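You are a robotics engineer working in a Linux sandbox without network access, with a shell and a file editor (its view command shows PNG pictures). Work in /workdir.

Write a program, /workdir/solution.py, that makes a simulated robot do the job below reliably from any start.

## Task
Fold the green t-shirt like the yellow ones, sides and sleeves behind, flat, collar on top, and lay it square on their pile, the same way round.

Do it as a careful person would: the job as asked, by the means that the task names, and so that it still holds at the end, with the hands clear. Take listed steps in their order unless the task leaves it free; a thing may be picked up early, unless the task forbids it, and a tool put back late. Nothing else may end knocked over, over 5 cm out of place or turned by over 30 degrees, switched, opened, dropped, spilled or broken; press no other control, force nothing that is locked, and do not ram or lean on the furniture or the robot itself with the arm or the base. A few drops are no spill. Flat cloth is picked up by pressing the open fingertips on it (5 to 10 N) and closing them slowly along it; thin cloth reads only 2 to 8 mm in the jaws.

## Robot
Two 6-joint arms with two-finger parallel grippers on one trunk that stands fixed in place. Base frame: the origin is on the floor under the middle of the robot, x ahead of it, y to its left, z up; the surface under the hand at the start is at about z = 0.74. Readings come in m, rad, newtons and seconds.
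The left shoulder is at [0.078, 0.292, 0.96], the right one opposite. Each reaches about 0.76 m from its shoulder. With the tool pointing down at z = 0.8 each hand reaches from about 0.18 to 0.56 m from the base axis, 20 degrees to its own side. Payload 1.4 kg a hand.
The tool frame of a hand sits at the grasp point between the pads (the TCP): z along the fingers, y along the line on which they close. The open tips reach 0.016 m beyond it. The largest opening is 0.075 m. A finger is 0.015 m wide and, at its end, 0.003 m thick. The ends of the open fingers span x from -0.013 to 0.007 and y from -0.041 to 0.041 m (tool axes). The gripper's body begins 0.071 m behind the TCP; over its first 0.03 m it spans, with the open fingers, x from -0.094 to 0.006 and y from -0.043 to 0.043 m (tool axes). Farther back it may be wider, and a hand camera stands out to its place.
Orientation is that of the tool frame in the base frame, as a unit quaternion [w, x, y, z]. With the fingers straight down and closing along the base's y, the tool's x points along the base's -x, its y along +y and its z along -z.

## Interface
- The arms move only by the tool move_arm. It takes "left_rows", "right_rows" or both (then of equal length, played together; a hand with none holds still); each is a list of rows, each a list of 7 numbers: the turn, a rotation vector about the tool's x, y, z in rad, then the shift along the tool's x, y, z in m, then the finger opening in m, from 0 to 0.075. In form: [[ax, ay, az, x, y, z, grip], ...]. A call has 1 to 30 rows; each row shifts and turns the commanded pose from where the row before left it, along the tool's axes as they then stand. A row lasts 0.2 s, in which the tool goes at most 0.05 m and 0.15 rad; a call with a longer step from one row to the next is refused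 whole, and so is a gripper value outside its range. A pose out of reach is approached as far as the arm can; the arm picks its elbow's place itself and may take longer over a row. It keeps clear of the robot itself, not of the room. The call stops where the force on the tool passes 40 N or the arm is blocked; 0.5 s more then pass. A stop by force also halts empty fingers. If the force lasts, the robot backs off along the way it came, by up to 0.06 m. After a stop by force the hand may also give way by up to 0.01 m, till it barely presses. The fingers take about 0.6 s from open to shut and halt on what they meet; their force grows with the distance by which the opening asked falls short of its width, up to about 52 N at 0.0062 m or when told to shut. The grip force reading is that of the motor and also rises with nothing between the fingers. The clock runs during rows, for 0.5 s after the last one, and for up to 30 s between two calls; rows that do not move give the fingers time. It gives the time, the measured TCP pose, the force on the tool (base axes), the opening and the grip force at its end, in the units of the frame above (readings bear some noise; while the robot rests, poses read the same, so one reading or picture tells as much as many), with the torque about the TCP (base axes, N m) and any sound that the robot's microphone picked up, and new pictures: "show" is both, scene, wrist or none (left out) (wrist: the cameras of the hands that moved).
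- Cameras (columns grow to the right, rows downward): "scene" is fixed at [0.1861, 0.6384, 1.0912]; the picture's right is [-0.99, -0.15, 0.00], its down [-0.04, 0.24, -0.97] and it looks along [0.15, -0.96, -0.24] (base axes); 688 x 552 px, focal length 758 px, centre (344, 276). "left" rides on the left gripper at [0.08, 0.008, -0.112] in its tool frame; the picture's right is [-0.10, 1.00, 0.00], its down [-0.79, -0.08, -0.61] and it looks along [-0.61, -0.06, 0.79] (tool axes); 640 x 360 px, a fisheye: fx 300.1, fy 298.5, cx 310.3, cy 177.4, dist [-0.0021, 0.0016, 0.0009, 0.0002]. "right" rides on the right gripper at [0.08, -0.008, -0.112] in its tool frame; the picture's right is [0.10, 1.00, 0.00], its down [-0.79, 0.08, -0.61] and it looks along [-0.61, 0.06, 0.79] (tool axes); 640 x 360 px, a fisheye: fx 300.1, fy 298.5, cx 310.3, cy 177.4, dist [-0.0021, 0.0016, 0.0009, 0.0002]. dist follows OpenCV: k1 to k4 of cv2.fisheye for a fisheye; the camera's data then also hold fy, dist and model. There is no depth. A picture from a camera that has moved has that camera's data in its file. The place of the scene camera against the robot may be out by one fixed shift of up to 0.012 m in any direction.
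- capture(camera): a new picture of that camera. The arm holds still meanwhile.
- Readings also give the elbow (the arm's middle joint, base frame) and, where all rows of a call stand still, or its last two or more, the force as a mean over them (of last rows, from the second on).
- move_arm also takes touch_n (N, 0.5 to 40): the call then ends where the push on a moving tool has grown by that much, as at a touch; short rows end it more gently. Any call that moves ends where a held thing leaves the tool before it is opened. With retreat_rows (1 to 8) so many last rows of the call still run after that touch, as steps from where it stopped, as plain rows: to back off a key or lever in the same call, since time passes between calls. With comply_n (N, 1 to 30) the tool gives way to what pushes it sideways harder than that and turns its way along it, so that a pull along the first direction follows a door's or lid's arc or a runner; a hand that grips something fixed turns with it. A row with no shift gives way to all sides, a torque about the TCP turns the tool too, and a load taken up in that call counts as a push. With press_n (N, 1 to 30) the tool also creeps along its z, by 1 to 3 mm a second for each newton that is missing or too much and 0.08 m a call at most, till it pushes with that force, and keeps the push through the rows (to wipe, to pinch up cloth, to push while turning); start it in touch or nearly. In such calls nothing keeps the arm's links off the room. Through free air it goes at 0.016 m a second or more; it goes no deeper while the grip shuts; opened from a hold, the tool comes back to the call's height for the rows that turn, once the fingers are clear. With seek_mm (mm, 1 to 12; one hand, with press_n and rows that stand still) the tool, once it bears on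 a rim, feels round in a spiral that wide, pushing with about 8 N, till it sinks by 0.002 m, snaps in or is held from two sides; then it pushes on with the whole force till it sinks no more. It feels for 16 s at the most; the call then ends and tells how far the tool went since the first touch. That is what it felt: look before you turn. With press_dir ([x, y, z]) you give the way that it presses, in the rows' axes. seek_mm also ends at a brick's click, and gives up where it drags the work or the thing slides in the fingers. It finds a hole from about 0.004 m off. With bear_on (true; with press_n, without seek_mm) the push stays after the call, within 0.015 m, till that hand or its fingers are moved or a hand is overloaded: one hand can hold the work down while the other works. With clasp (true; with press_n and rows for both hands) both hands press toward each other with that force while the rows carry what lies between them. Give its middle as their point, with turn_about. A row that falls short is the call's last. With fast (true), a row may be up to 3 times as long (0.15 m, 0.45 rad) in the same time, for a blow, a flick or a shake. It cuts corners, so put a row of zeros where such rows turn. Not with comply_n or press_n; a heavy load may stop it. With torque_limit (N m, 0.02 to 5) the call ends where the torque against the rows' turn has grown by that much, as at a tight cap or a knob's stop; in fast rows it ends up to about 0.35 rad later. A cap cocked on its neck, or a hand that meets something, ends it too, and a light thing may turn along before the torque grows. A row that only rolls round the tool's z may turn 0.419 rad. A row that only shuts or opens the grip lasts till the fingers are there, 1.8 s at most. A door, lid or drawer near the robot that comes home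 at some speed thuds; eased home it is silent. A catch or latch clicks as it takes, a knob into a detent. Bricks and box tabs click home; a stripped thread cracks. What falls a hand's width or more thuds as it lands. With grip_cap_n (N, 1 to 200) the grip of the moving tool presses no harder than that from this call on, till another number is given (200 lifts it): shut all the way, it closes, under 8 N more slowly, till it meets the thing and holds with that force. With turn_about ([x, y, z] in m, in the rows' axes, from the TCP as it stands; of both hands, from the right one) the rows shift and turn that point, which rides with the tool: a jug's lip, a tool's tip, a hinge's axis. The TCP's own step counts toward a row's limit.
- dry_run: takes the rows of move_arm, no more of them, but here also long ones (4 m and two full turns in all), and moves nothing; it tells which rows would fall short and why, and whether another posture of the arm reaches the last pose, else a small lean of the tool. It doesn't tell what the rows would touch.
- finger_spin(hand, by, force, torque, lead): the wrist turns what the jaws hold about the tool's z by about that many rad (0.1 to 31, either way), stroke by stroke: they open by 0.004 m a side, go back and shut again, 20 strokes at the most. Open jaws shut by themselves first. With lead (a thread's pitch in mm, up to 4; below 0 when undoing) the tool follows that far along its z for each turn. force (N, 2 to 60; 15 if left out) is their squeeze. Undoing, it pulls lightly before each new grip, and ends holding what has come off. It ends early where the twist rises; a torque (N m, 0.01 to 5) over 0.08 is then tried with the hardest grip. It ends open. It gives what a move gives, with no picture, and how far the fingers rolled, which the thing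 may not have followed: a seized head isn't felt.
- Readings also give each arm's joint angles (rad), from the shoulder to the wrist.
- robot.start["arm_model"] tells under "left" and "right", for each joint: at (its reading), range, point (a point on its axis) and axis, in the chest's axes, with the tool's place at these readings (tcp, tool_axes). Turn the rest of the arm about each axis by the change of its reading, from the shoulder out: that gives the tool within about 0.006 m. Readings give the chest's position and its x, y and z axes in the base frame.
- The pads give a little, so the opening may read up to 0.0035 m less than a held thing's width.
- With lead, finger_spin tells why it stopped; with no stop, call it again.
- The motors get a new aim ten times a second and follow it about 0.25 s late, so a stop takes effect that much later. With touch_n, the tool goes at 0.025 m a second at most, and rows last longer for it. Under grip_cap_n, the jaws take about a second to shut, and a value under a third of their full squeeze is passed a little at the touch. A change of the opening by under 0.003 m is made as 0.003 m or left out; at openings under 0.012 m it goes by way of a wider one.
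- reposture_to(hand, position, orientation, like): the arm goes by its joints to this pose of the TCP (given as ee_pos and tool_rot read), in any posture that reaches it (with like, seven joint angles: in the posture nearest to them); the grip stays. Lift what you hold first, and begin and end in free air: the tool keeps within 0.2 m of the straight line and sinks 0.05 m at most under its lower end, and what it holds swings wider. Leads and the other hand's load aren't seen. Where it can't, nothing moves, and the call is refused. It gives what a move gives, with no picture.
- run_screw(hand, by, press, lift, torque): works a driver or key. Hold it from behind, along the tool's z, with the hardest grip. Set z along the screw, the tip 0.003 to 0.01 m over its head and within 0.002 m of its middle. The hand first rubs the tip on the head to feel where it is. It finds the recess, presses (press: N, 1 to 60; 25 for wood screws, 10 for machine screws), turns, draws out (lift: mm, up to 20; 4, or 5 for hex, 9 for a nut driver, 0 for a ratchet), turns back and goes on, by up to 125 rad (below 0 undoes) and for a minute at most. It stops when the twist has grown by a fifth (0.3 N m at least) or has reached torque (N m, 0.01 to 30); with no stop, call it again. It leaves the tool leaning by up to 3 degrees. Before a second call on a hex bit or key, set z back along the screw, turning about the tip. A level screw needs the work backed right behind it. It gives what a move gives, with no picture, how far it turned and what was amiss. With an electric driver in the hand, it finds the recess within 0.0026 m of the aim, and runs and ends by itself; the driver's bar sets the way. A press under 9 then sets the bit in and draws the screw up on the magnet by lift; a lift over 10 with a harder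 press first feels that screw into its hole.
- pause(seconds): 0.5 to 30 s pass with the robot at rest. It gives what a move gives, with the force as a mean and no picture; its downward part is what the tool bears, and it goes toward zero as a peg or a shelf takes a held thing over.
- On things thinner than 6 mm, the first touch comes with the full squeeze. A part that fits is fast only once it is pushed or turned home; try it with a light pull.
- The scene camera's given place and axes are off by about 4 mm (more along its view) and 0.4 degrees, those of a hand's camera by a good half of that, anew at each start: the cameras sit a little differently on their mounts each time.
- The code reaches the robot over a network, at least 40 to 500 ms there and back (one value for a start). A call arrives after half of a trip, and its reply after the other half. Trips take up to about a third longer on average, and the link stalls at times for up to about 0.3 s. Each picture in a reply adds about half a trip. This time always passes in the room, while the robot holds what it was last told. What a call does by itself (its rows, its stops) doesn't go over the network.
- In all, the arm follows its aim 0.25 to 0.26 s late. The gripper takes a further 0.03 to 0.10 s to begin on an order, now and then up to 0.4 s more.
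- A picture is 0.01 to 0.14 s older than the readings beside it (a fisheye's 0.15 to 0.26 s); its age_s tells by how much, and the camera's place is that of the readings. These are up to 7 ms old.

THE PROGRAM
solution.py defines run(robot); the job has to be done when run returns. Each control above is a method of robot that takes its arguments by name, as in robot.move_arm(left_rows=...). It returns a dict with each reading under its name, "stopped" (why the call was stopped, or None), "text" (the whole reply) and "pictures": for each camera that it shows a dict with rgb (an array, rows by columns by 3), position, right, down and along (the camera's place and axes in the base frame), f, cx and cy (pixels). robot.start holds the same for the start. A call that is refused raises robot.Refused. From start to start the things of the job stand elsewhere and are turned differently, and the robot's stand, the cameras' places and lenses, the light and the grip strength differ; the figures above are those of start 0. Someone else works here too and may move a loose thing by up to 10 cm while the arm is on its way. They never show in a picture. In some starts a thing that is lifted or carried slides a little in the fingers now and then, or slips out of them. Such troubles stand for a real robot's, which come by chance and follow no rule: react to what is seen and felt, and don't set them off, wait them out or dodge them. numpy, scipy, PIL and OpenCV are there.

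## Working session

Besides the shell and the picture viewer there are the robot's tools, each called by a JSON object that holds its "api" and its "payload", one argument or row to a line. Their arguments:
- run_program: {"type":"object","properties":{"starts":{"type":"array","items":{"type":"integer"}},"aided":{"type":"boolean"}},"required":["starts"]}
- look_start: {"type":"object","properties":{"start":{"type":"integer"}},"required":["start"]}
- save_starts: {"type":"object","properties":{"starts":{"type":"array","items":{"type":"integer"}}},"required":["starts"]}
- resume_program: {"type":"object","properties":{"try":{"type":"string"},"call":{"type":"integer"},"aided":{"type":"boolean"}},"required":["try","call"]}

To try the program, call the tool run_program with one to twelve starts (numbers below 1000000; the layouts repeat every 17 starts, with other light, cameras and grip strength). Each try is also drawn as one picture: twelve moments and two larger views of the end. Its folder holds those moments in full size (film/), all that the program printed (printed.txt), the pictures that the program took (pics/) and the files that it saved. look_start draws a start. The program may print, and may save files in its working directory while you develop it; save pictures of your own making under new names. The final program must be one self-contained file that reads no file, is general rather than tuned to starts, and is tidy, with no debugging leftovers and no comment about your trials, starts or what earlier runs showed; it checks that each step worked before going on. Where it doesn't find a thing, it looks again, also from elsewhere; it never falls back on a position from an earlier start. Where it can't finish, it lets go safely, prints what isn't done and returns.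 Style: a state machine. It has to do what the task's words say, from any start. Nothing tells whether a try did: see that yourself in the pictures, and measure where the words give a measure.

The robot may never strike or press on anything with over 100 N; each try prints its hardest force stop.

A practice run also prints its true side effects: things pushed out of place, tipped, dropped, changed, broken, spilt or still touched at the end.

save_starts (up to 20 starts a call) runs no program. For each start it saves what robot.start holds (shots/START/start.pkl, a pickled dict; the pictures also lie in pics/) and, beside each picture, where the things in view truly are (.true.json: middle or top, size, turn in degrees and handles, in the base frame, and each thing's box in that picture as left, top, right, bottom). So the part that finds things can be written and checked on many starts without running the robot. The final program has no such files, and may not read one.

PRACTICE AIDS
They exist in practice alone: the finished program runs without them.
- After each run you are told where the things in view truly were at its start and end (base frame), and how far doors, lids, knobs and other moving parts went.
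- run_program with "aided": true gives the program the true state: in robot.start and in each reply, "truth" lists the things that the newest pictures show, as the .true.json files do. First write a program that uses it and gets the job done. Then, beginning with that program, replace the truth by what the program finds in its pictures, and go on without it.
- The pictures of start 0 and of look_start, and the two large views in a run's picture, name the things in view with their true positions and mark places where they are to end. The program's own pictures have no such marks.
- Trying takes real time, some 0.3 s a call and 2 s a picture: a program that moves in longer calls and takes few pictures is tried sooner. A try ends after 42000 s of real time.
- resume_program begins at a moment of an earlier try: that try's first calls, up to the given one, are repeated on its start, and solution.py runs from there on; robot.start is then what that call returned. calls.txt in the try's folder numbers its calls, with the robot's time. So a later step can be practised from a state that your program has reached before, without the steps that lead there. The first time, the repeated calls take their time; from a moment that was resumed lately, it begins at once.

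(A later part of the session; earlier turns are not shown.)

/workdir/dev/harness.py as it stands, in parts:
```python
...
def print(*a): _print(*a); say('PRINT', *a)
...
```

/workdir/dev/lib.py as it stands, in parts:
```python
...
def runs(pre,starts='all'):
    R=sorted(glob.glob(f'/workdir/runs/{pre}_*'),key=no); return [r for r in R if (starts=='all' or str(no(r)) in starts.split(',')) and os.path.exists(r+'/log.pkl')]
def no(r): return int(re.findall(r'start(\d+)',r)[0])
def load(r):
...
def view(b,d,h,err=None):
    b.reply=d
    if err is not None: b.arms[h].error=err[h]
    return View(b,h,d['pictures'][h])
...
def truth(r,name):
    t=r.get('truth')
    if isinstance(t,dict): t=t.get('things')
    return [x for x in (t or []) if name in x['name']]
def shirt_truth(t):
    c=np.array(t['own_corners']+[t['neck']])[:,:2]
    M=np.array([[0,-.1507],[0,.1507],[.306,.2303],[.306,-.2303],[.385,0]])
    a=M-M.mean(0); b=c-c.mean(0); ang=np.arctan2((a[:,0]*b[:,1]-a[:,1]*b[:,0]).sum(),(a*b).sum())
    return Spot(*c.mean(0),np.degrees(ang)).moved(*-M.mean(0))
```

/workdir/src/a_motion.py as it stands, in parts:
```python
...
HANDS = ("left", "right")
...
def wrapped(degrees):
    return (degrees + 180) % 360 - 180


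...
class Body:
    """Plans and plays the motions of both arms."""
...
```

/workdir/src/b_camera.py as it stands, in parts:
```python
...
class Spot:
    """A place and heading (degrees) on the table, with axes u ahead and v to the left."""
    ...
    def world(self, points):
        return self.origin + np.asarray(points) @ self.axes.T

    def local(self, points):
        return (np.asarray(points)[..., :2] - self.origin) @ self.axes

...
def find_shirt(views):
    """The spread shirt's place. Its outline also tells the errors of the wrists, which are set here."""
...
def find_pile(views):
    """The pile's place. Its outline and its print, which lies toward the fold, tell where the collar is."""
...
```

```bash
cd /workdir; cat src/d_job.py
```

```text
# ------------------------------------------------------------------ the job

HALF_WIDTH = 0.085      # of the shirt with its sides folded in
LENGTH = 0.396          # from the hem to the collar's tips
ROLL = 0.01             # height of the rim where the cloth is folded
CORNERS = np.array([[-.5, -.5], [.5, -.5], [.5, .5], [-.5, .5]])
SHORT = 0.04            # the tow ends this far short, which leaves room for a last, measured pull


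class Job:
    """The state machine. Each state does one step, checks it, and returns the next state."""

    cuff_goal, cuff_apex, cuff_tilt, hem_goal = (0.285, 0.024), 0.11, 12, 0.034
    overhang, tow_height = 0.022, 0.135
    pull_inside, pull_opening, pull_lift = 0.014, 0.042, 0.015

    def __init__(self, robot):
        self.hands = Hands(robot)
        self.seen = [View(self.hands, hand, robot.start["pictures"][hand]) for hand in HANDS]
        self.shirt = self.neck = self.bulge = self.pack = self.size = None
        self.spread = ["right", "left"]     # the sides that are not folded in yet
        self.visits = {}

    def run(self):
        # For each state: how often it may be entered, and where to go on when it fails.
        rules = {self.survey: (3, self.survey),
                 self.check_shirt: (12, self.check_shirt),
                 self.centre: (4, self.check_shirt),
                 self.fold_side: (6, self.check_shirt),
                 self.check_strip: (10, self.check_strip),
                 self.tuck: (4, self.check_strip),
                 self.fold_half: (4, self.check_strip),
                 self.check_pack: (8, self.check_pack),
                 self.tow: (4, self.check_pack),
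                 self.check_pile: (8, self.check_pack),
                 self.square: (3, self.check_pile)}
        state = self.survey
        while state is not None:
            most, fallback = rules[state]
            self.visits[state] = self.tried(state) + 1
            if self.tried(state) > most:
                print(f"Not done: the shirt is not folded and square on the pile; the step '{state.__name__}' did not work.")
                break
            try:
                state = state()
            except (Failed, self.hands.robot.Refused) as error:
                print(f"{state.__name__}: {error}")
                state = fallback
                self.hands.let_go()
        self.hands.travel(PARKED, OPEN)

    def tried(self, state):
        return self.visits.get(state, 0)

    @property
    def pile(self):
        return self.hands.pile

    # Looking

    def look_over(self, place):
        """Both hands look down on the table round this place."""
        shift = np.r_[np.clip(place - np.array([0.43, 0]), [-0.08, -0.05], [0.04, 0.05]), 0, 0, 0, 0]
        poses = {hand: [0.43, 0.17, 0.98, -78, 10, -5] if hand in self.spread else [0.43, 0.145, 0.96, -78, 10, 2]
                 for hand in HANDS}
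        self.seen = self.hands.look({hand: mirrored(pose, hand) + shift for hand, pose in poses.items()}, 0.02)
        return self.seen

    def look_round(self, place):
        """The right hand looks down on this place from two opposite sides."""
        out = Spot(*place, bearing(place - self.hands.arms["right"].foot))
        poses = [out.pose(-0.05, -side * 0.03, 0.28, 85 * side, -12 * side, -10) for side in (1, -1)]
        poses.sort(key=lambda pose: abs(pose[3] - self.hands.here("right", out.heading)[3]))
        self.seen = [self.hands.look({"right": pose}, OPEN)[0] for pose in poses]
        return self.seen

    def set_pile(self, views):
        pile = find_pile(views)
        if pile is None:
            raise Failed("the pile is not in sight")
        self.hands.pile = pile

    def set_pack(self, near, level):
        pack, size = find_pack(self.look_round(near), self.pack, level + ROLL)
        if pack is None:
            raise Failed("the folded shirt is not in sight")
        self.pack, self.size = pack, size

    def outline(self):
        """The shirt's outline with the sides folded so far."""
        low, high = (SIDE[side] * (1 if side in self.spread else HALF_WIDTH) for side in ("right", "left"))
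        return np.clip(SHIRT, [-1, low], [1, high])

    def locate(self):
        """Look again where the shirt lies."""
        views, outline = self.look_over(self.shirt.world([0.2, 0])), self.outline()
        rough, score = search(views, "green", CLOTH, outline, self.shirt.heading + np.arange(-30, 31, 3))
        if score < 0.4:
            raise Failed("the green shirt is not in sight")
        self.shirt = fit_part(rim_points(views, CLOTH), rough, outline, [0.2, 0], 0.3)

    def work_spot(self):
        """Where both hands reach all of the shirt and it is clear of the pile."""
        rim = blend(SHIRT, 60)
        for y in np.arange(0.008, 0.1, 0.008):
            spot = Spot(0.25, y, -1)
            if self.pile.distance(np.c_[spot.world(rim), [TABLE] * len(rim)]).min() > 0.022:
                break
        return spot.moved(0, -0.012) if self.spread == ["left"] else spot

    def off_centre(self):
        hem, collar = self.work_spot().local(self.shirt.world([[0, 0], [LENGTH, 0]]))
        slack = 1 + 0.3 * self.tried(self.centre) + 0.5 * (2 - len(self.spread))
        return max(abs(hem[0]) / 0.018, abs(hem[1]) / 0.025, abs(collar[1]) / 0.035) > slack

    # States

    def survey(self):
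        """Find the shirt and the pile; each new try looks from elsewhere."""
        aside = [(0, 0), (0.07, 0.08), (-0.04, -0.08)][self.tried(self.survey) - 1]
        views = self.seen + self.hands.look({"left": [0.37 + aside[0], 0.06 + aside[1], 0.96, -10, 0, 0],
                                             "right": [0.33 + aside[0], -0.40 + aside[1], 1.0, -5, 0, 0]}, OPEN)
        rough, score = search(views, "yellow", PILE_RIM, FOLDED)
        if score < 0.2:
            raise Failed("the pile is not in sight")
        pile_views = self.look_round(rough.origin)
        self.shirt = find_shirt(views + self.look_over(np.add([0.43, 0], aside)))
        if self.shirt is None:
            raise Failed("the green shirt is not in sight")
        self.set_pile(pile_views)
        return self.centre if self.off_centre() else self.fold_side

    def check_shirt(self):
        self.locate()
        return self.centre if self.off_centre() else self.fold_side if self.spread else self.check_strip

    def centre(self):
        """Slide the shirt to the work spot, pressing where it is drawn rather than pushed."""
        shirt, goal = self.shirt, self.work_spot()
        cloth = np.mgrid[0.02:0.38:0.04, -0.14:0.15:0.04].reshape(2, -1).T
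        moves = shirt.local(goal.world(cloth)) - cloth
        moves /= np.linalg.norm(moves, axis=1, keepdims=True) + 0.01

        def pushing(u):
            offsets = cloth - np.c_[0 * cloth[:, 0] + u, 0.115 * np.sign(cloth[:, 1])]
            return (np.linalg.norm(offsets, axis=1) + (offsets * moves).sum(1)).sum()

        def way(hand, u):
            k, v = SIDE[hand], 0.115 if hand in self.spread else 0.062
            first, last = (spot.pose(u, k * v, 0, -45 * k) for spot in (shirt, goal))
            return blend([first, last + 0.1 * (last - first)], 7)

        choices = [{hand: way(hand, u) for hand in HANDS} for u in sorted((0.05, 0.13, 0.22, 0.3), key=pushing)]
        self.hands.slide(self.hands.best_plan(choices, [[25, 1, 20]] * 2), 6, 0.045)
        self.shirt = goal
        return self.check_shirt

    def fold_side(self):
        """Fold one side onto the back: its own hand takes the cuff, the other one the hem's corner."""
        side = self.spread[0]
        k, other, points = SIDE[side], OTHER[side], rim_points(self.seen, CLOTH)
        sleeve = fit_part(points, self.shirt, SHIRT, [0.285, k * 0.21], 0.07)
        hem = fit_part(points, self.shirt, SHIRT, [0.02, k * 0.14], 0.07)
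        edges = {side: sleeve.moved(0.283, k * 0.2275, k * 121), other: hem.moved(0.024, k * 0.1505, k * 90)}
        cuff = arc(edges[side].pose(-0.007, 0, 0, -90 * k, 0, 5),
                   self.shirt.pose(self.cuff_goal[0], -k * self.cuff_goal[1], 0.02, -20 * k, self.cuff_tilt * k, 10), self.cuff_apex)
        choices = [{side: cuff, other: arc(edges[other].pose(-0.007, 0, 0, (about - 90) * k),
                                           hem.pose(0.024, k * self.hem_goal, 0.016, about * k, tilt * k), 0.045)}
                   for about, tilt in ((0, 15), (165, -15))]
        paths = self.hands.pinch(self.hands.best_plan(choices, [LEVEL, LOOSE, LOOSE]), edges, 0.028)
        self.spread.pop(0)
        self.lay_over({hand: paths[hand] for hand in (other, side)}, self.shirt.axes @ [0, -k])
        return self.check_shirt if self.spread else self.check_strip

    def lay_over(self, paths, onward):
        """Carry a flap over and let it go. If that is cut short, the hands that still hold finish one by one."""
        hands, wipe = self.hands, np.r_[0.03 * onward, 0.016]
        if hands.carry(paths):
            hands.release({hand: wipe for hand in paths})
            return
        for hand, path in sorted(paths.items(), key=lambda item: hands.holds(item[0])):
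            if hands.holds(hand):
                done = np.linalg.norm(path[:-1, :3] - hands.pose(hand)[:3], axis=1).argmin()
                rest = blend(np.vstack([hands.here(hand, path[done, 3]), path[done + 1:]]), len(path))
                hands.carry(hands.plan({hand: rest}, [FIXED, LOOSE, LOOSE])[0])
            hands.release({hand: wipe})
            hands.travel({hand: PARKED[hand]})

    def check_strip(self):
        """With both sides folded in, nothing may stand out sideways."""
        self.locate()
        self.neck = fit_part(rim_points(self.seen, CLOTH), self.shirt, SHIRT, [0.39, 0], 0.065)
        local = np.vstack([points[SIDE[view.hand] * points[:, 1] > 0] for view in self.seen
                           for points in [self.shirt.local(rim_points([view], TABLE + ROLL))]])
        local = local[(abs(local - [0.2, 0]) < [0.24, 0.27]).all(1)]
        if len(local) < 20:
            raise Failed("the green shirt is not in sight")
        self.bulge = local[np.argsort(abs(local[:, 1]))[-3]]
        if abs(self.bulge[1]) > HALF_WIDTH + 0.028 and self.tried(self.tuck) < 4:
            return self.tuck
        return self.centre if self.off_centre() else self.fold_half

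    def tuck(self):
        """Fold in what still stands out."""
        u, v = self.bulge
        hand = "left" if v > 0 else "right"
        k, u = SIDE[hand], max(u, 0.028) if u < 0.2 else u - 0.012
        edge = self.shirt.moved(u, v, 90 * k)
        edge = onto_rim(rim_points(self.seen, CLOTH), edge, 0.01, 0.04) or edge
        beyond = abs(self.shirt.local(edge.origin)[1]) - HALF_WIDTH
        path = arc(edge.pose(-0.007, 0, 0, -90 * k),
                   self.shirt.pose(u, k * min(HALF_WIDTH + 0.03 - beyond, 0.055), 0.018, 0, 15 * k), 0.65 * beyond)
        self.hands.go({OTHER[hand]: PARKED[OTHER[hand]]})
        paths = self.hands.best_plan([{hand: path}], [LEVEL, LOOSE, LOOSE])
        self.lay_over(self.hands.pinch(paths, {hand: edge}, 0.028), -edge.axes[:, 0])
        return self.check_strip

    def fold_half(self):
        """Take the shoulders and lay them on the hem, which brings the front and the collar to the top."""
        hands = self.hands
        hem = fit_part(rim_points(self.seen, CLOTH + 0.003), self.shirt, self.outline(), [0.02, 0], 0.13)
        edges = {hand: self.neck.moved(0.382, k * 0.07, k * 15) for hand, k in SIDE.items()}
        opening = 0.028 + 0.005 * self.tried(self.fold_half)

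        def plan():
            wishes, span = {}, np.linalg.norm(edges["left"].origin - edges["right"].origin)
            for hand, k in SIDE.items():
                first = edges[hand].pose(0.003 - opening / 2, 0, 0, -90 * k, 0, 20)
                last = hem.pose(0.039 - self.overhang, k * (span / 2 - 0.004), 0.03, -95 * k, 20 * k, 25)
                wishes[hand] = first + np.outer(blend([0, 0.07, 0.26, 0.5, 0.77, 1], 16), last - first)
                wishes[hand][:, 2] += blend([0, 0.068, 0.129, 0.15, 0.088, 0], 16)
            return hands.best_plan([wishes], [LEVEL, LOOSE, LOOSE])

        hands.hover(plan(), CLOTH, opening)
        for view in hands.views(HANDS):
            edges[view.hand] = onto_shoulder(rim_points([view], CLOTH), edges[view.hand], SIDE[view.hand])
        if None in edges.values():
            raise Failed("a shoulder is not where it was")
        paths = hands.pinch(plan(), edges, opening, tries=1)
        if not hands.carry(paths, 0.028):
            done = np.linalg.norm(paths["right"][:, :3] - hands.pose("right")[:3], axis=1).argmin()
            if done < 12 or not hands.reply["stopped"] and not all(map(hands.holds, HANDS)):
                hands.follow({hand: raised(path[done::-1], 0.008) for hand, path in paths.items()})
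                hands.release({hand: np.r_[self.neck.axes @ [0.02, 0], 0.016] for hand in HANDS})
                raise Failed("the shoulders did not get over, and were laid back")
            hands.follow({hand: path[done:] for hand, path in paths.items()})
        hands.release({hand: np.r_[hem.axes @ [-0.032, 0.01 * k], 0.016] for hand, k in SIDE.items()}, 0.024)
        self.pack = hem.moved(0.08, 0, 180)
        return self.check_pack

    def check_pack(self):
        """Look where the pile and the folded shirt are now."""
        self.hands.go({"left": PARKED["left"]})
        if not self.tried(self.tow):
            self.set_pile(self.look_round(self.pile.origin))
        self.set_pack(self.pack.origin, TABLE)
        return self.check_pile if np.linalg.norm(self.pile.local(self.pack.origin)) < 0.08 else self.tow

    def tow(self):
        """Draw the folded shirt by a corner of its fold round in a curve and up onto the pile."""
        hands, pack, pile = self.hands, self.pack, self.pile
        corner = onto_corner(rim_points(self.seen, TABLE + ROLL), pack.moved(*-self.size / 2, -135), 0.04, 0.06)
        if corner is None:
            raise Failed("the folded shirt's corner is not in sight")
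        wish = corner.pose(-0.016, -0.008, 0, 75, 0, 8)
        paths = hands.best_plan([{"right": wish[None]}], [LEVEL])
        (aim,) = hands.pinch(paths, {"right": corner}, 0.052, TABLE + ROLL, onto_corner)["right"]
        start = hands.here("right")
        held = pack.local((wish + start - aim)[:2] - 0.01 * corner.axes[:, 0])
        turning = wrapped(pile.heading - pack.heading + 90) - 90
        first = Spot(*start[:2], pack.heading + bearing(held))
        last = Spot(*pile.world(held + [SHORT, 0]), first.heading + turning)
        places, headings, heights = tow_path(first, last, pile, hands.arms["right"].foot, self.tow_height)
        count = len(places)
        wish = np.c_[places, TABLE + heights, start[3] + headings - headings[0] + blend([0, 12, 12, 12, 12], count),
                     blend([0, 10, 25, 25, 20], count), [8] * count]
        wish[0] = start
        paths, _ = hands.plan({"right": wish}, [FIXED] + [[10, 20, 20]] * 6)
        arrived = hands.carry(paths, 0.022)
        if arrived:
            hands.catch_up("right", paths["right"][-1])
        done = np.linalg.norm(places - hands.pose("right")[:2], axis=1).argmin()
        towed = Spot(*places[done], headings[done])
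        self.pack = towed.moved(-np.linalg.norm(held), 0, -bearing(held))
        hands.release({"right": np.r_[towed.axes @ [0.04, 0], 0.012]}, 0.035)
        return self.check_pile if arrived else self.check_pack

    def check_pile(self):
        """The shirt has to lie square on the pile, the same way round, and be of its size."""
        self.set_pack(self.pile.origin, PILE_TOP)
        self.hands.pile = follow_pile(self.seen, self.pile)
        if self.tried(self.square) < 3 and self.pulls():
            return self.square
        wanted = np.array([Pile.length, Pile.width])
        off = abs(self.pile.local(self.pack.world(CORNERS * self.size)) - CORNERS * wanted).max()
        print("Done: the folded shirt lies square on the pile." if max(off, *abs(self.size - wanted)) < 0.025 else
              "Not done: the folded shirt lies on the pile, but does not match it.",
              f"It measures {100 * self.size[1]:.1f} by {100 * self.size[0]:.1f} cm;",
              f"its edges are up to {100 * off:.1f} cm off the pile's.")
        return None

    def pulls(self):
        """Places on the fold, each with the pull there that would square the shirt better; the best comes first.

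        Only the fold gives a hold on all layers. A pull moves the shirt along it and turns it by its moment."""
        drag_centre, gyration, weights, found = 0.015, 0.06, np.array([0.6, 1, 0.1]), []
        turning = wrapped(self.pile.heading - self.pack.heading)
        fold = self.pack.moved(-self.size[0] / 2, 0)
        midway = fold.moved(max(self.size[0] / 2 - 0.006, 0.09), 0, turning / 2)
        needed = weights * np.r_[midway.local(self.pile.origin), np.radians(turning)]
        for v in np.linspace(-0.06, 0.06, 13):
            hold = np.array([-0.077, v - drag_centre])
            across = np.array([-hold[1], hold[0]])
            ways = np.radians(bearing(hold) + np.arange(-24, 25, 3))
            forces = np.c_[np.cos(ways), np.sin(ways)]
            motions = weights * np.c_[forces, forces @ across / gyration ** 2]
            motion = max(motions / np.linalg.norm(motions, axis=1, keepdims=True), key=needed.dot)
            motion = motion * max(motion @ needed, 0)
            gain = np.linalg.norm(needed) - max(np.linalg.norm(needed - motion), 0.003)
            if gain > 0.007:
                *shift, angle = motion / weights
                found.append((gain - 0.02 * abs(v), fold.moved(0, v, 180), midway.axes @ (shift + angle * across)))
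        return [pull[1:] for pull in sorted(found, key=lambda pull: -pull[0])]

    def square(self):
        """Pinch the shirt's fold and draw it into line with the pile."""
        hands = self.hands
        for edge, pull in self.pulls():
            outward, choices = edge.axes[:, 0], []
            for side in (1, -1):
                first = edge.pose(-self.pull_inside, 0, Pile.height + 0.008, 90 * side)
                last = raised(first, self.pull_lift) + np.r_[pull - 0.007 * outward, 0, 0, 12 * side, 0]
                choices.append({"right": arc(first, last, 0.008, 5)})
            try:
                paths = hands.best_plan(choices, [LEVEL, [5, 15, 15]])
            except Failed:
                continue
            paths = hands.pinch(paths, {"right": edge}, self.pull_opening, PILE_TOP + ROLL, onto_fold)
            if hands.carry(paths, 0.012):
                hands.catch_up("right", paths["right"][-1])
            hands.release({"right": np.r_[0.04 * outward, 0.012]}, 0.035)
            return self.check_pile
        raise Failed("the hand does not reach the shirt's fold")


def run(robot):
    Job(robot).run()
```

```bash
cd /workdir; cat dev/harness.py dev/e12.py dev/lib.py dev/ed.py; cat dev/c27.py; cat dev/c25.py
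```

```text
# ---------------------------------------------------------------- development harness
import os as _os, pickle as _pickle, time as _time, sys as _sys
np.set_printoptions(precision=3, suppress=True, linewidth=200)
_out = None
def say(*a):
    global _out
    if _out is None: _out = open('say.txt', 'w')
    _print(*a, file=_out, flush=True)
_print = print
def print(*a): _print(*a); say('PRINT', *a)
def start_no(): return int(_os.getcwd().split('start')[-1].split('_')[0])
def run_no(): return int(_os.getcwd().split('/')[-1].split('_')[0])
def truth(r, name):
    t = r.get('truth')
    if isinstance(t, dict): t = t.get('things')
    return [x for x in (t or []) if name in x['name']]
def mm(a): return str((np.asarray(a) * 1000).round().astype(int).tolist()).replace(' ', '')
Spot.__repr__ = lambda s: f'<{s.origin[0]:.3f},{s.origin[1]:.3f},{s.heading:.1f}>'
JOB = [None]
def tag():
    f, names = _sys._getframe(1), []
    while f: names.append(f.f_code.co_name); f = f.f_back
    names = [n for n in names[::-1] if hasattr(Job, n) or hasattr(Hands, n)]
    names = [n for n in names if n not in ('run', 'call', 'play', 'follow', 'travel', 'look', 'locate', 'look_over', 'look_round', 'lay_over', '__init__', 'set_pack')]
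    names = [n for i, n in enumerate(names) if i == 0 or n != names[i - 1]]
    if names and JOB[0] and hasattr(JOB[0], names[0]): names[0] += str(JOB[0].tried(getattr(JOB[0], names[0])))
    return '.'.join(names)
class Spy:
    def __init__(s, robot):
        s.r = robot; s.start = robot.start; s.Refused = robot.Refused; s.log = []; s.t0 = _time.time(); s.body = None; s.last = robot.start; s.told = ''
        s.keep(robot.start, 'start')
    def keep(s, r, t=None):
        d = {k: v for k, v in r.items() if k != 'text'}; d['tag'] = t or tag(); d.setdefault('pictures', None)
        if s.body:
            d['error'] = {h: a.error.copy() for h, a in s.body.arms.items()}
            d['job'] = {k: [*v.origin.tolist(), v.heading] for k, v in dict(vars(JOB[0]), pile=JOB[0].pile).items() if isinstance(v, Spot)}
        s.log.append(d)
    def move_arm(s, **kw):
        t = tag(); j = JOB[0]
        told = f'  KNOW shirt {j.shirt} neck {j.neck} pack {j.pack} pile {j.pile} bulge {getattr(j,"bulge",None)}'
        if told != s.told: say(told); s.told = told
        if any(t.endswith(e) for e in PICTURES): kw.setdefault('show', 'both' if t.endswith('carry') else 'wrist')
        r = s.r.move_arm(**kw); s.last = r; s.keep(r, t)
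        n = len(kw.get('left_rows') or kw['right_rows'])
        msg = f"{len(s.log)-1} {t} n={n} t={r['time']:.1f} rt={_time.time()-s.t0:.0f}"
        old = s.body.reply; s.body.reply = r
        for h in HANDS:
            if kw.get(h + '_rows'):
                p = s.body.pose(h); dp = s.body.reading(h)[0] - s.body.arms[h].place
                msg += f" | {h[0]} {mm(p*[1,1,1,.001,.001,.001])} d{mm(dp)} F{mm(np.array(r[h+'_wrist_force'])/1000)} w={r[h+'_gripper_width']*1000:.1f}/{r[h+'_grasp_force']:.0f}"
        s.body.reply = old
        say(msg)
        short = [k[:20] + ': ' + str(r[k]) for k in r if 'out of reach' in k]
        if r['stopped'] or short: say('  STOP', t, r['stopped'], short)
        g = truth(r, 'green')
        if g and r.get('pictures') and t.startswith('check'):
            y = [y for y in truth(r, 'yellow') if y['centre'][2] > .76]; g = g[0]
            S = Spot(*y[0]['centre'][:2], y[0]['yaw'] + 90) if 'pile' in t and y else j.pack or j.shirt
            for key in ('own_corners', 'corners'):
                P = np.array(g[key] + [g['neck']]); say('  RES', t, S, g['top_z'], key[:3], mm(np.c_[S.local(P), P[:, 2] - TABLE]))
        if t.endswith('views') and t.startswith('check'): s.save()
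        return r
    def capture(s, camera):
        r = s.r.capture(camera=camera); d = dict(s.last); d.update(r); s.keep(d); return r
    def __getattr__(s, k): return getattr(s.r, k)
    def save(s): _pickle.dump(s.log, open('log.pkl', 'wb'))
PICTURES = ['pinch.press', 'pinch.still', 'carry']
def run(robot):
    spy = Spy(robot); job = JOB[0] = Trial(spy); spy.body = job.hands
    try: job.run()
    finally: spy.save()
class Trial(Job):
    def __init__(s,robot):
        super().__init__(robot); v=start_no()//17%12
        s.cuff_goal,s.cuff_apex,s.cuff_tilt=[((.29,.018),.1,0),((.28,.026),.122,0),((.28,.026),.11,18)][v%3]
        s.pull_inside,s.pull_opening=[(.018,.05),(.012,.038)][v%2]
        s.pull_lift=[.02,.012][v//2%2]
import sys,glob,re,pickle,os
exec(open('/workdir/src/a_motion.py').read()); exec(open('/workdir/src/b_camera.py').read())
np.set_printoptions(precision=3,suppress=True,linewidth=170)
def runs(pre,starts='all'):
    R=sorted(glob.glob(f'/workdir/runs/{pre}_*'),key=no); return [r for r in R if (starts=='all' or str(no(r)) in starts.split(',')) and os.path.exists(r+'/log.pkl')]
def no(r): return int(re.findall(r'start(\d+)',r)[0])
def load(r):
    L=pickle.load(open(r+'/log.pkl','rb'))
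    for d in L: d['tag']=d['tag'].replace('.set_pack','')
    class R: start=L[0]
    b=Body(R)
    if len(L[-1]['error']['left'])==6:
        if not os.path.exists(r+'/cal.pkl'):
            S=[d for d in L if d['tag']=='survey1.views']; assert find_shirt([view(b,d,h) for d in [L[0],S[0],S[3]] for h in HANDS])
            pickle.dump({h:b.arms[h].error for h in HANDS},open(r+'/cal.pkl','wb'))
        L[-1]['error']=pickle.load(open(r+'/cal.pkl','rb'))
    for h in HANDS: b.arms[h].error=L[-1]['error'][h]
    return L,b
def view(b,d,h,err=None):
    b.reply=d
    if err is not None: b.arms[h].error=err[h]
    return View(b,h,d['pictures'][h])
def views(L,b,tag,hands=HANDS):
    out=[]
    for h in hands:
        c=[d for d in L if re.fullmatch(tag,d['tag']) and d['pictures'] and h in d['pictures']]
        if c: out.append(view(b,c[-1],h,L[-1]['error']))
    return out
def truth(r,name):
    t=r.get('truth')
    if isinstance(t,dict): t=t.get('things')
    return [x for x in (t or []) if name in x['name']]
def shirt_truth(t):
    c=np.array(t['own_corners']+[t['neck']])[:,:2]
    M=np.array([[0,-.1507],[0,.1507],[.306,.2303],[.306,-.2303],[.385,0]])
    a=M-M.mean(0); b=c-c.mean(0); ang=np.arctan2((a[:,0]*b[:,1]-a[:,1]*b[:,0]).sum(),(a*b).sum())
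    return Spot(*c.mean(0),np.degrees(ang)).moved(*-M.mean(0))
import os; os.chdir('/workdir')
def sub(p,a,b,n=1):
    s=open(p).read(); assert s.count(a)>=1,(p,a); open(p,'w').write(s.replace(a,b) if n==0 else s.replace(a,b,n))
def between(p,a,b,new):
    s=open(p).read(); i=s.index(a); j=s.index(b,i) if b else len(s); open(p,'w').write(s[:i]+new+s[j:])
A,B,C,D=['src/'+n for n in('a_motion.py','b_camera.py','c_hands.py','d_job.py')]
from lib import *
# colour of table and cloth in the look_over views
for r in runs('014')+runs('016')+runs('017'):
    L=pickle.load(open(r+'/log.pkl','rb'))
    class R: start=L[0]
    b=Body(R); d=[d for d in L if d['tag']=='survey1.views'][-1]; S=shirt_truth(truth(L[0],'green')[0]); s=str(no(r))
    for h in HANDS:
        v=view(b,d,h); rgb=cv2.GaussianBlur(v.picture['rgb'].astype(np.float32),(0,0),.9); m=cv2.erode(v.masks['green'].astype(np.uint8),np.ones((9,9)))>0
        t=v.clear&~grown(v.masks['green']|v.masks['yellow'],5); t&=rgb[...,2]>np.percentile(rgb[...,2][t],60); w=np.median(rgb[t],0); 
        sc=lambda c:np.minimum(c[:,1]-c[:,0],c[:,1]-c[:,2])/(c[:,1]+8)
        s+=f' | table {w[1]:3.0f} r {w[0]/w[1]:.2f} b {w[2]/w[1]:.2f} green %.2f %.2f bal %.2f %.2f'%(*np.percentile(sc(rgb[m]),[2,50]),*np.percentile(sc(rgb[m]*w[1]/w),[2,50]))
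    print(s)
from lib import *
from PIL import Image
# usage: c25.py RUN state [z]: rectified close-ups before a pinch with rim points and the fingertips as pressed
ims=[]; res=.0005; N=220; st=sys.argv[2]; z=float(sys.argv[3]) if sys.argv[3:] else CLOTH+.001
for r in runs(sys.argv[1]):
    L,b=load(r); I=[i for i,d in enumerate(L) if d['tag']==st+'.pinch.views']
    if not I: continue
    d=L[I[0]]; j=[j for j in range(I[0],len(L)) if L[j]['tag']==st+'.pinch.still']
    if not j: continue
    j=j[0]
    for h in HANDS:
        if h not in d['pictures']: continue
        v=view(b,d,h); b.reply=L[j-1]; pl,fr=b.arms[h].as_true(*b.reading(h)); w=L[j-1][h+'_gripper_width']; F=Spot(*b.pose(h)[:2],0)
        P=F.world(np.dstack(np.mgrid[N//2:-N//2:-1,N//2:-N//2:-1])*res); uv=v.pixels(np.dstack([P,P[...,0]*0+z])).astype(np.float32); im=cv2.remap(v.picture['rgb'],uv[...,0],uv[...,1],cv2.INTER_CUBIC)
        im=(255*(im/255)**.65).astype(np.uint8); px=lambda q:(N//2-F.local(q)[...,::-1]/res).astype(np.int32)
        for p in px(rim_points([v],z)): cv2.circle(im,p.tolist(),1,(0,0,255),-1)
        if st.startswith('fold_half'):
            c=[x for x in L[:I[0]] if re.fullmatch('check_strip..views',x['tag'])][-1]
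            for p in px(rim_points([view(b,c,h)],z+.003)): cv2.circle(im,p.tolist(),1,(255,255,0),-1)
        for k in (1,-1):
            e=px(pl+np.array([[.007,k*w/2,.016],[-.013,k*w/2,.016]])@fr.T); cv2.line(im,e[0].tolist(),e[1].tolist(),(255,0,0),1); cv2.circle(im,e[0].tolist(),3,(255,0,0),-1)
        cv2.putText(im,f"{no(r)} {h[0]} {1000*L[j][h+'_gripper_width']:.1f}",(2,14),0,.5,(160,0,160),1); ims.append(im)
ims+=[ims[0]*0]*(-len(ims)%8)
Image.fromarray(np.vstack([np.hstack(ims[i:i+8]) for i in range(0,len(ims),8)])).save(os.environ.get('O','v')+'.png')
```

```bash
cd /workdir; cd dev; cat c17.py; export OMP_NUM_THREADS=1; time python c17.py 017
```

```text
from lib import *
# usage: c17.py RUN : program's shirt estimate vs truth when the first side fold starts, and planned vs reached
mm=lambda a:str((np.asarray(a)*1000).round().astype(int).tolist()).replace(' ','').ljust(13)
for r in runs(*sys.argv[1:3]):
    L,b=load(r)
    for h in HANDS: b.arms[h].error=L[-1]['error'][h]
    d=[d for d in L if d['tag']=='fold_side1.pinch.views'][0]; T=shirt_truth(truth(d,'green')[0]); S=Spot(*d['job']['shirt']); b.reply=d
    d0=[d for d in L if 'shirt' in d.get('job',{})][0]; T0=shirt_truth(truth(L[0],'green')[0]); S0=Spot(*d0['job']['shirt'])
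    s=f"{no(r)} survey err hem {mm(T0.local(S0.origin))} neck {mm(T0.local(S0.world([.385,0]))-[.385,0])} | locate hem {mm(T.local(S.origin))} neck {mm(T.local(S.world([.385,0]))-[.385,0])} hover L {mm(T.local(b.pose('left')))} R {mm(T.local(b.pose('right')))}"
    for d in [d for d in L if d['tag']=='fold_side1.pinch.press'][:2]: b.reply=d; s+=f" L {mm(T.local(b.pose('left')))}"
    print(s,np.degrees(L[-1]['error']['left'][:3]).round(1),np.degrees(L[-1]['error']['right'][:3]).round(1))
5109 survey err hem [0,-3]        neck [0,-11]       | locate hem [-1,2]        neck [-1,-5]       hover L [21,-134]     R [275,-229]    L [21,-146]     L [21,-146]     [ 2.1 -1.9 -1.6] [ 3.9  1.3 -5. ]
5131 survey err hem [-4,-2]       neck [-4,-1]       | locate hem [-4,1]        neck [-4,2]        hover L [24,-139]     R [286,-219]    L [20,-144]     L [18,-145]     [3.1 1.8 1.6] [ 5.4 -0.4 -0.7]
5150 survey err hem [0,2]         neck [0,0]         | locate hem [-1,3]        neck [-1,2]        hover L [11,-129]     R [281,-229]    L [17,-139]     L [17,-140]     [-0.8  1.3 -0.7] [ 4.2 -1.4 -3.1]
5158 survey err hem [-3,3]        neck [-3,-2]       | locate hem [-4,-4]       neck [-4,-3]       hover L [22,-138]     R [282,-228]    L [21,-146]     L [20,-146]     [-0.6 -0.1  1.3] [2.3 0.1 1.1]
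5172 survey err hem [3,0]         neck [3,-2]        | locate hem [5,-1]        neck [5,1]         hover L [26,-134]     R [284,-229]    L [29,-147]     L [29,-148]     [-0.4  4.   3.5] [-3.7  1.5  6.4]
5197 survey err hem [-4,-2]       neck [-4,2]        | locate hem [1,-2]        neck [1,8]         hover L [21,-131]     R [283,-227]    L [24,-145]     L [24,-145]     [-1.1  1.8  3.3] [2.6 1.7 4.3]
5217 survey err hem [1,3]         neck [1,-5]        | locate hem [2,3]         neck [2,-2]        hover L [24,-138]     R [281,-232]    L [23,-149]     L [20,-149]     [4.  1.8 1.8] [-0.6 -1.8  2.7]
5219 survey err hem [-2,0]        neck [-2,-3]       | locate hem [0,1]         neck [0,-2]        hover L [22,-134]     R [282,-229]    L [21,-145]     L [21,-145]     [ 1.8 -0.8 -1. ] [0.4 0.4 0.8]
5238 survey err hem [-3,-1]       neck [-3,0]        | locate hem [-3,-1]       neck [-3,0]        hover L [20,-135]     R [284,-224]    L [19,-146]     L [19,-146]     [ 1.8  0.1 -0.4] [0.2 1.  2. ]
5258 survey err hem [-3,1]        neck [-3,-4]       | locate hem [-1,1]        neck [-1,1]        hover L [18,-134]     R [276,-228]    L [19,-141]     L [19,-141]     [ 2.8 -0.   2. ] [-0.5  1.9  5.4]
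5278 survey err hem [1,1]         neck [1,0]         | locate hem [3,4]         neck [3,3]         hover L [24,-132]     R [286,-220]    L [27,-140]     L [25,-141]     [-2.3  0.3  0.7] [-1.   0.9 -2.9]
5300 survey err hem [1,-1]        neck [1,0]         | locate hem [5,3]         neck [5,0]         hover L [24,-138]     R [289,-227]    L [26,-144]     L [24,-144]     [-2.9  1.1  1.8] [ 2.5 -0.1 -0.1]
real	0m1.907s
user	0m0.705s
sys	0m0.788s
```

```bash
cd /workdir/dev; export OMP_NUM_THREADS=1; time python c25.py 017 fold_half1; cat c14.py; cat res.py; cat fake.py fake_hooks.py
```

```text
from lib import *
from PIL import Image
# usage: c14.py RUN starts cols tagregex...: top views of look_round pairs with find_pack box, pile outline and truth corners
ims=[]; res=.00105; N=280
for r in runs(sys.argv[1],sys.argv[2]):
    L,b=load(r)
    for tag in sys.argv[4:]:
        C=[d for d in L if re.fullmatch(tag+'.views',d['tag'])][-2:]
        if len(C)<2: ims.append(np.zeros((N,N,3),np.uint8)); continue
        V=[view(b,d,'right',L[-1]['error']) for d in C]; d=C[-1]; onp='pile' in d['tag']; z=TABLE+.010+.041*onp
        S,size=find_pack(V,Spot(*d['job']['pile' if onp else 'pack']),z)
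        Q=Pile(*d['job']['pile']); F=Q if onp or S is None else S
        P=F.world(np.dstack(np.mgrid[N//2:-N//2:-1,N//2:-N//2:-1])*res); P=np.dstack([P,P[...,0]*0+z]); im=np.zeros((N,N,3),np.uint8); best=np.full((N,N),-9.)
        for v in V:
            uv=v.pixels(P).astype(np.float32); i=cv2.remap(v.picture['rgb'],uv[...,0],uv[...,1],cv2.INTER_CUBIC)
            sc=cv2.remap(v.clear.astype(np.uint8),uv[...,0],uv[...,1],cv2.INTER_NEAREST)-np.linalg.norm(P-v.camera()[0],axis=-1); m=sc>best; im[m]=i[m]; best[m]=sc[m]
        im=(255*(im/255)**.75).astype(np.uint8); px=lambda q:(N//2-F.local(q)[:,::-1]/res).astype(np.int32)
        B=np.array([[-1,-1],[1,-1],[1,1],[-1,1]])/2
        if onp: cv2.polylines(im,[px(follow_pile(V,Q).world(B*[.199,.18]))],True,(255,120,0))
        if S is not None:
            cv2.polylines(im,[px(S.world(B*size))],True,(0,0,255)); cv2.putText(im,f'{size[0]*1000:.0f}x{size[1]*1000:.0f} {wrapped(S.heading-Q.heading*onp):.0f}',(2,N-4),0,.42,(0,0,160),1)
        cv2.putText(im,f'{no(r)} {d["tag"][:-6]}',(2,12),0,0.42,(255,0,255),1); ims.append(im)
cols=int(sys.argv[3]); ims+=[ims[0]*0]*(-len(ims)%cols)
Image.fromarray(np.vstack([np.hstack(ims[i:i+cols]) for i in range(0,len(ims),cols)])).save(os.environ.get('O','v')+'.png')
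from lib import *
# usage: res.py RUN [starts]: truth of green + yellows in the ORIGINAL pile frame at each check_pile
mm=lambda a:str((np.asarray(a)*1000).round().astype(int).tolist()).replace(' ','')
for r in runs(*sys.argv[1:3]):
    L,b=load(r); print(no(r),'layout',no(r)%17,'v',no(r)//17%12)
    for h in HANDS: b.arms[h].error=L[-1]['error'][h]
    y=[t for d in L for t in truth(d,'yellow') if t['centre'][2]>.76][0]; Q=Spot(*y['centre'][:2],y['yaw']+90); done=set()
    for i,d in enumerate(L):
        g=truth(d,'green')
        if re.fullmatch('(tow|square)..release.still',d['tag']): b.reply=d; print('   hand',mm(Q.local(b.pose('right'))),mm(b.pose('right')[2]-TABLE),'pile est',mm(Q.local(d['job']['pile'])))
        if re.fullmatch('check_pile..views',d['tag']) and g and d['tag'] not in done:
            done.add(d['tag']); g=g[0]; c=Q.local(np.array(g['corners'])); c=c[np.argsort(np.arctan2(c[:,1],c[:,0]))]; ys=sorted(truth(d,'yellow'),key=lambda t:-t['centre'][2])
            e=([x for x in L[i+3:i+4]] or [d])[0]['job']['pack']
            print('  ',d['tag'][:11],mm(c),'neck',mm(Q.local(g['neck'])),'hem',mm(Q.local(np.mean(g['own_corners'][:2],0))),'a%.0f/%.0f'%(bearing(c[1]+c[2]-c[0]-c[3]),bearing(c[3]-c[0])-90),'top',mm(g['top_z']-.781),'est',mm(Q.local(e)),round(wrapped(e[2]-Q.heading)),'Y',*[mm(Q.local(t['centre']))+'%+d'%(t['yaw']-y['yaw']) for t in ys])
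"""Kinematics-only stand-in for the robot with drawn pictures of an ideal cloth, to catch errors before a real try."""
import sys,os,pickle,json,time,numpy as np,cv2
sys.path.insert(0,'/workdir')
import solution as S
from scipy.spatial.transform import Rotation as Rot
HANDS=S.HANDS; quat2R=lambda q:Rot.from_quat([*q[1:],q[0]]).as_matrix()
def shirt_truth(t):
    c=np.array(t['own_corners']+[t['neck']])[:,:2]; M=np.array([[0,-.1507],[0,.1507],[.306,.2303],[.306,-.2303],[.385,0]])
    a=M-M.mean(0); b=c-c.mean(0); ang=np.arctan2((a[:,0]*b[:,1]-a[:,1]*b[:,0]).sum(),(a*b).sum()); return S.Spot(*c.mean(0),np.degrees(ang)).moved(*-M.mean(0))
class Fake:
    class Refused(Exception): pass
    z=.742; print=None
    def __init__(s,k):
        s.start=pickle.load(open(f'/workdir/shots/{k%17}/start.pkl','rb'))
        T=s.start['truth']=sum([json.load(open(f'/workdir/shots/{k%17}/pics/000_{c}.true.json'))['things'] for c in('right','left','scene')],[]); s.cur=dict(s.start)
        s.green=shirt_truth([t for t in T if 'green' in t['name']][0]).world(S.SHIRT); y=[t for t in T if 'yellow' in t['name'] and t['centre'][2]>.76][0]; s.Q=S.Spot(*y['centre'][:2],y['yaw']+90)
        b=S.Body(s); s.V={h:S.View(b,h,s.start['pictures'][h]) for h in HANDS}; px=np.dstack(np.meshgrid(np.arange(640.),np.arange(360.))).reshape(-1,2); s.rays={h:v.rays(px) for h,v in s.V.items()}
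        s.start['pictures']={h:s.draw(h) for h in HANDS}
    def draw(s,h):
        v=s.V[h]; v.place,v.frame=np.array(s.cur[h+'_ee_pos']),quat2R(s.cur[h+'_tool_rot']); im=np.full((360,640,3),(190,185,180),np.uint8)
        pr=[[-.08,-.03],[-.02,-.03],[-.02,.03],[-.08,.03]]
        for poly,z,c in sorted([(s.green,s.z,(60,110,65)),(s.Q.world(S.FOLDED),.771,(210,170,70)),(s.Q.world(pr),.772,(230,225,220))]+([(s.print.world(pr),s.z+.001,(230,225,220))] if s.print else []),key=lambda a:a[1]):
            m=cv2.fillPoly(np.zeros((2000,2000),np.uint8),[((poly+1)*1000).astype(np.int32)],1); g=((v.ground(s.rays[h],z)[:,:2]+1)*1000).astype(np.float32).reshape(360,640,2)
            im[cv2.remap(m,g[...,0],g[...,1],cv2.INTER_NEAREST)>0]=c
        p,a=v.camera(); return dict(v.picture,rgb=im,position=p,right=a[:,0],down=a[:,1],along=a[:,2])
    def move_arm(s,**kw):
        c=dict(s.cur)
        for h in HANDS:
            rows=kw.get(h+'_rows')
            if not rows: continue
            assert len(rows)<=30; json.dumps(rows)
            p=np.array(c[h+'_ee_pos']); R=quat2R(c[h+'_tool_rot'])
            for r in rows:
                assert np.linalg.norm(r[:3])<=0.15*(3 if kw.get('fast') else 1) and np.linalg.norm(r[3:6])<=0.05*(3 if kw.get('fast') else 1) and 0<=r[6]<=0.075,r
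                p=p+R@r[3:6]; R=R@S.turn(r[:3])
            if 'press_n' in kw: p=p+R[:,2]*.004; c[h+'_wrist_force']=[0,0,7.]
            q=Rot.from_matrix(R).as_quat(); c[h+'_ee_pos']=list(p); c[h+'_tool_rot']=[q[3],*q[:3]]; c[h+'_gripper_width']=max(r[6],0.004); n=len(rows)
        c['time']+=0.2*n+0.8; s.cur=c; c['pictures']={h:s.draw(h) for h in HANDS if kw.get(h+'_rows') and kw.get('show')}; return c
    def capture(s,camera): return {'pictures':{camera:s.draw(camera)},'truth':s.cur['truth'],'stopped':None}
    def pause(s,seconds): return s.cur
if __name__=='__main__':
    exec(open('/workdir/dev/fake_hooks.py').read())
    def bp(s,c,l,f=S.Body.plan):
        r=f(s,c,l); S.say('  COST',S.tag(),round(r[1],1)); return r
    S.Body.plan=bp; S.Spy.save=lambda s:None
    for k in map(int,sys.argv[1:]):
        d=f'/tmp/fake/start{k}'; os.makedirs(d,exist_ok=True); os.chdir(d); S._out=None; t=time.process_time()
        F=Fake(k); S.run(F); T=open('say.txt').read().split('\n'); print(k,k%17,'t=%.0f cpu=%.0f'%(F.cur['time'],time.process_time()-t),[l for l in T if 'PRINT' in l][:3],' '.join(':'.join(l.split()[1:]) for l in T if 'COST' in l and float(l.split()[-1])>12))
def locate(s,f=S.Job.locate):
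    F.green=s.shirt.world(s.outline()); F.print=None
    if not s.spread and not s.tried(s.tuck) and k%2: F.green=s.shirt.world(np.clip(S.SHIRT,[-1,-.087],[1,.087])+np.outer(np.arange(19)==18,[0,.06]))
    return f(s)
PK=np.array([[-.093,-.088],[.075,-.088],[.093,-.05],[.093,.05],[.075,.088],[-.093,.088]])
def check_pack(s,f=S.Job.check_pack):
    F.green=s.pack.world(PK); F.print=s.pack; F.z=.75; return f(s)
def check_pile(s,f=S.Job.check_pile):
    K=s.pile.moved(*(np.random.RandomState(k+s.tried(s.square)).randn(3)*[.012,.012,6]+[.035,0,0])*[1,.3,0,0][s.tried(s.square)]); F.green=K.world(PK); F.print=K; F.z=.791; return f(s)
S.Job.locate=locate; S.Job.check_pack=check_pack; S.Job.check_pile=check_pile; S.PICTURES.clear()
real	0m3.672s
user	0m3.340s
sys	0m0.421s
```

```bash
cd /workdir/dev; export OMP_NUM_THREADS=1; cat > c28.py <<'E'
from lib import *
# recompute find_shirt/find_pile on logged surveys, vs truth
mm=lambda a:str((np.asarray(a)*1000).round().astype(int).tolist()).replace(' ','').ljust(10)
for pre in sys.argv[1:]:
  for r in runs(pre):
    L=pickle.load(open(r+'/log.pkl','rb'))
    class R: start=L[0]
    b=Body(R); S=[d for d in L if d['tag']=='survey1.views']
    s=find_shirt([view(b,d,h) for d in [L[0],S[0],S[3]] for h in HANDS]); p=find_pile([view(b,d,'right') for d in S[1:3]])
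    T=shirt_truth(truth(L[0],'green')[0]); y=[t for d in L for t in truth(d,'yellow') if t['centre'][2]>.76][0]; Q=Spot(*y['centre'][:2],y['yaw']+90)
    print(no(r),no(r)%17,'hem',s and mm(T.local(s.origin)),'neck',s and mm(T.local(s.world([.385,0]))-[.385,0]),'pile',p and mm(Q.local(p.origin)),p and round(wrapped(p.heading-Q.heading),1),np.degrees(b.arms['left'].error).round(1),np.degrees(b.arms['right'].error).round(1))
E
(python c28.py 016 > /tmp/a.txt &) ; python c28.py 017; sleep 3; cat /tmp/a.txt
```

```text
5109 9 hem [0,-3]     neck [0,-11]    pile [-3,3]     -0.8 [ 2.1 -1.9 -1.6] [ 3.9  1.3 -5. ]
5131 14 hem [-4,-2]    neck [-4,-1]    pile [4,1]      0.6 [3.  1.8 1.6] [ 5.5 -0.4 -0.7]
5150 16 hem [0,2]      neck [0,0]      pile [0,1]      -0.5 [-0.8  1.3 -0.7] [ 4.2 -1.4 -3.1]
5158 7 hem [-3,3]     neck [-3,-1]    pile [1,4]      -0.5 [-0.6 -0.1  1.3] [2.3 0.1 1.1]
5172 4 hem [3,0]      neck [3,-3]     pile [4,2]      -1.4 [-0.3  4.   3.5] [-3.7  1.5  6.5]
5197 12 hem [-4,-2]    neck [-4,2]     pile [3,4]      0.5 [-1.1  1.9  3.4] [2.6 1.7 4.4]
5217 15 hem [1,3]      neck [1,-5]     pile [2,3]      -1.5 [4.  1.8 1.7] [-0.6 -1.8  2.7]
5219 0 hem [-2,0]     neck [-2,-3]    pile [-1,2]     -0.9 [ 1.8 -0.8 -1. ] [0.4 0.4 0.8]
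5238 2 hem [-3,-1]    neck [-3,0]     pile [4,2]      -0.1 [ 1.8  0.2 -0.5] [0.2 1.  2. ]
5258 5 hem [-3,1]     neck [-3,-3]    pile [3,0]      -0.4 [2.8 0.  2. ] [-0.5  1.9  5.4]
5278 8 hem [1,1]      neck [1,0]      pile [3,2]      0.1 [-2.3  0.3  0.7] [-1.   0.9 -2.9]
5300 13 hem [1,-1]     neck [1,0]      pile [3,3]      1.0 [-3.   1.1  1.8] [ 2.5 -0.1 -0.1]
```

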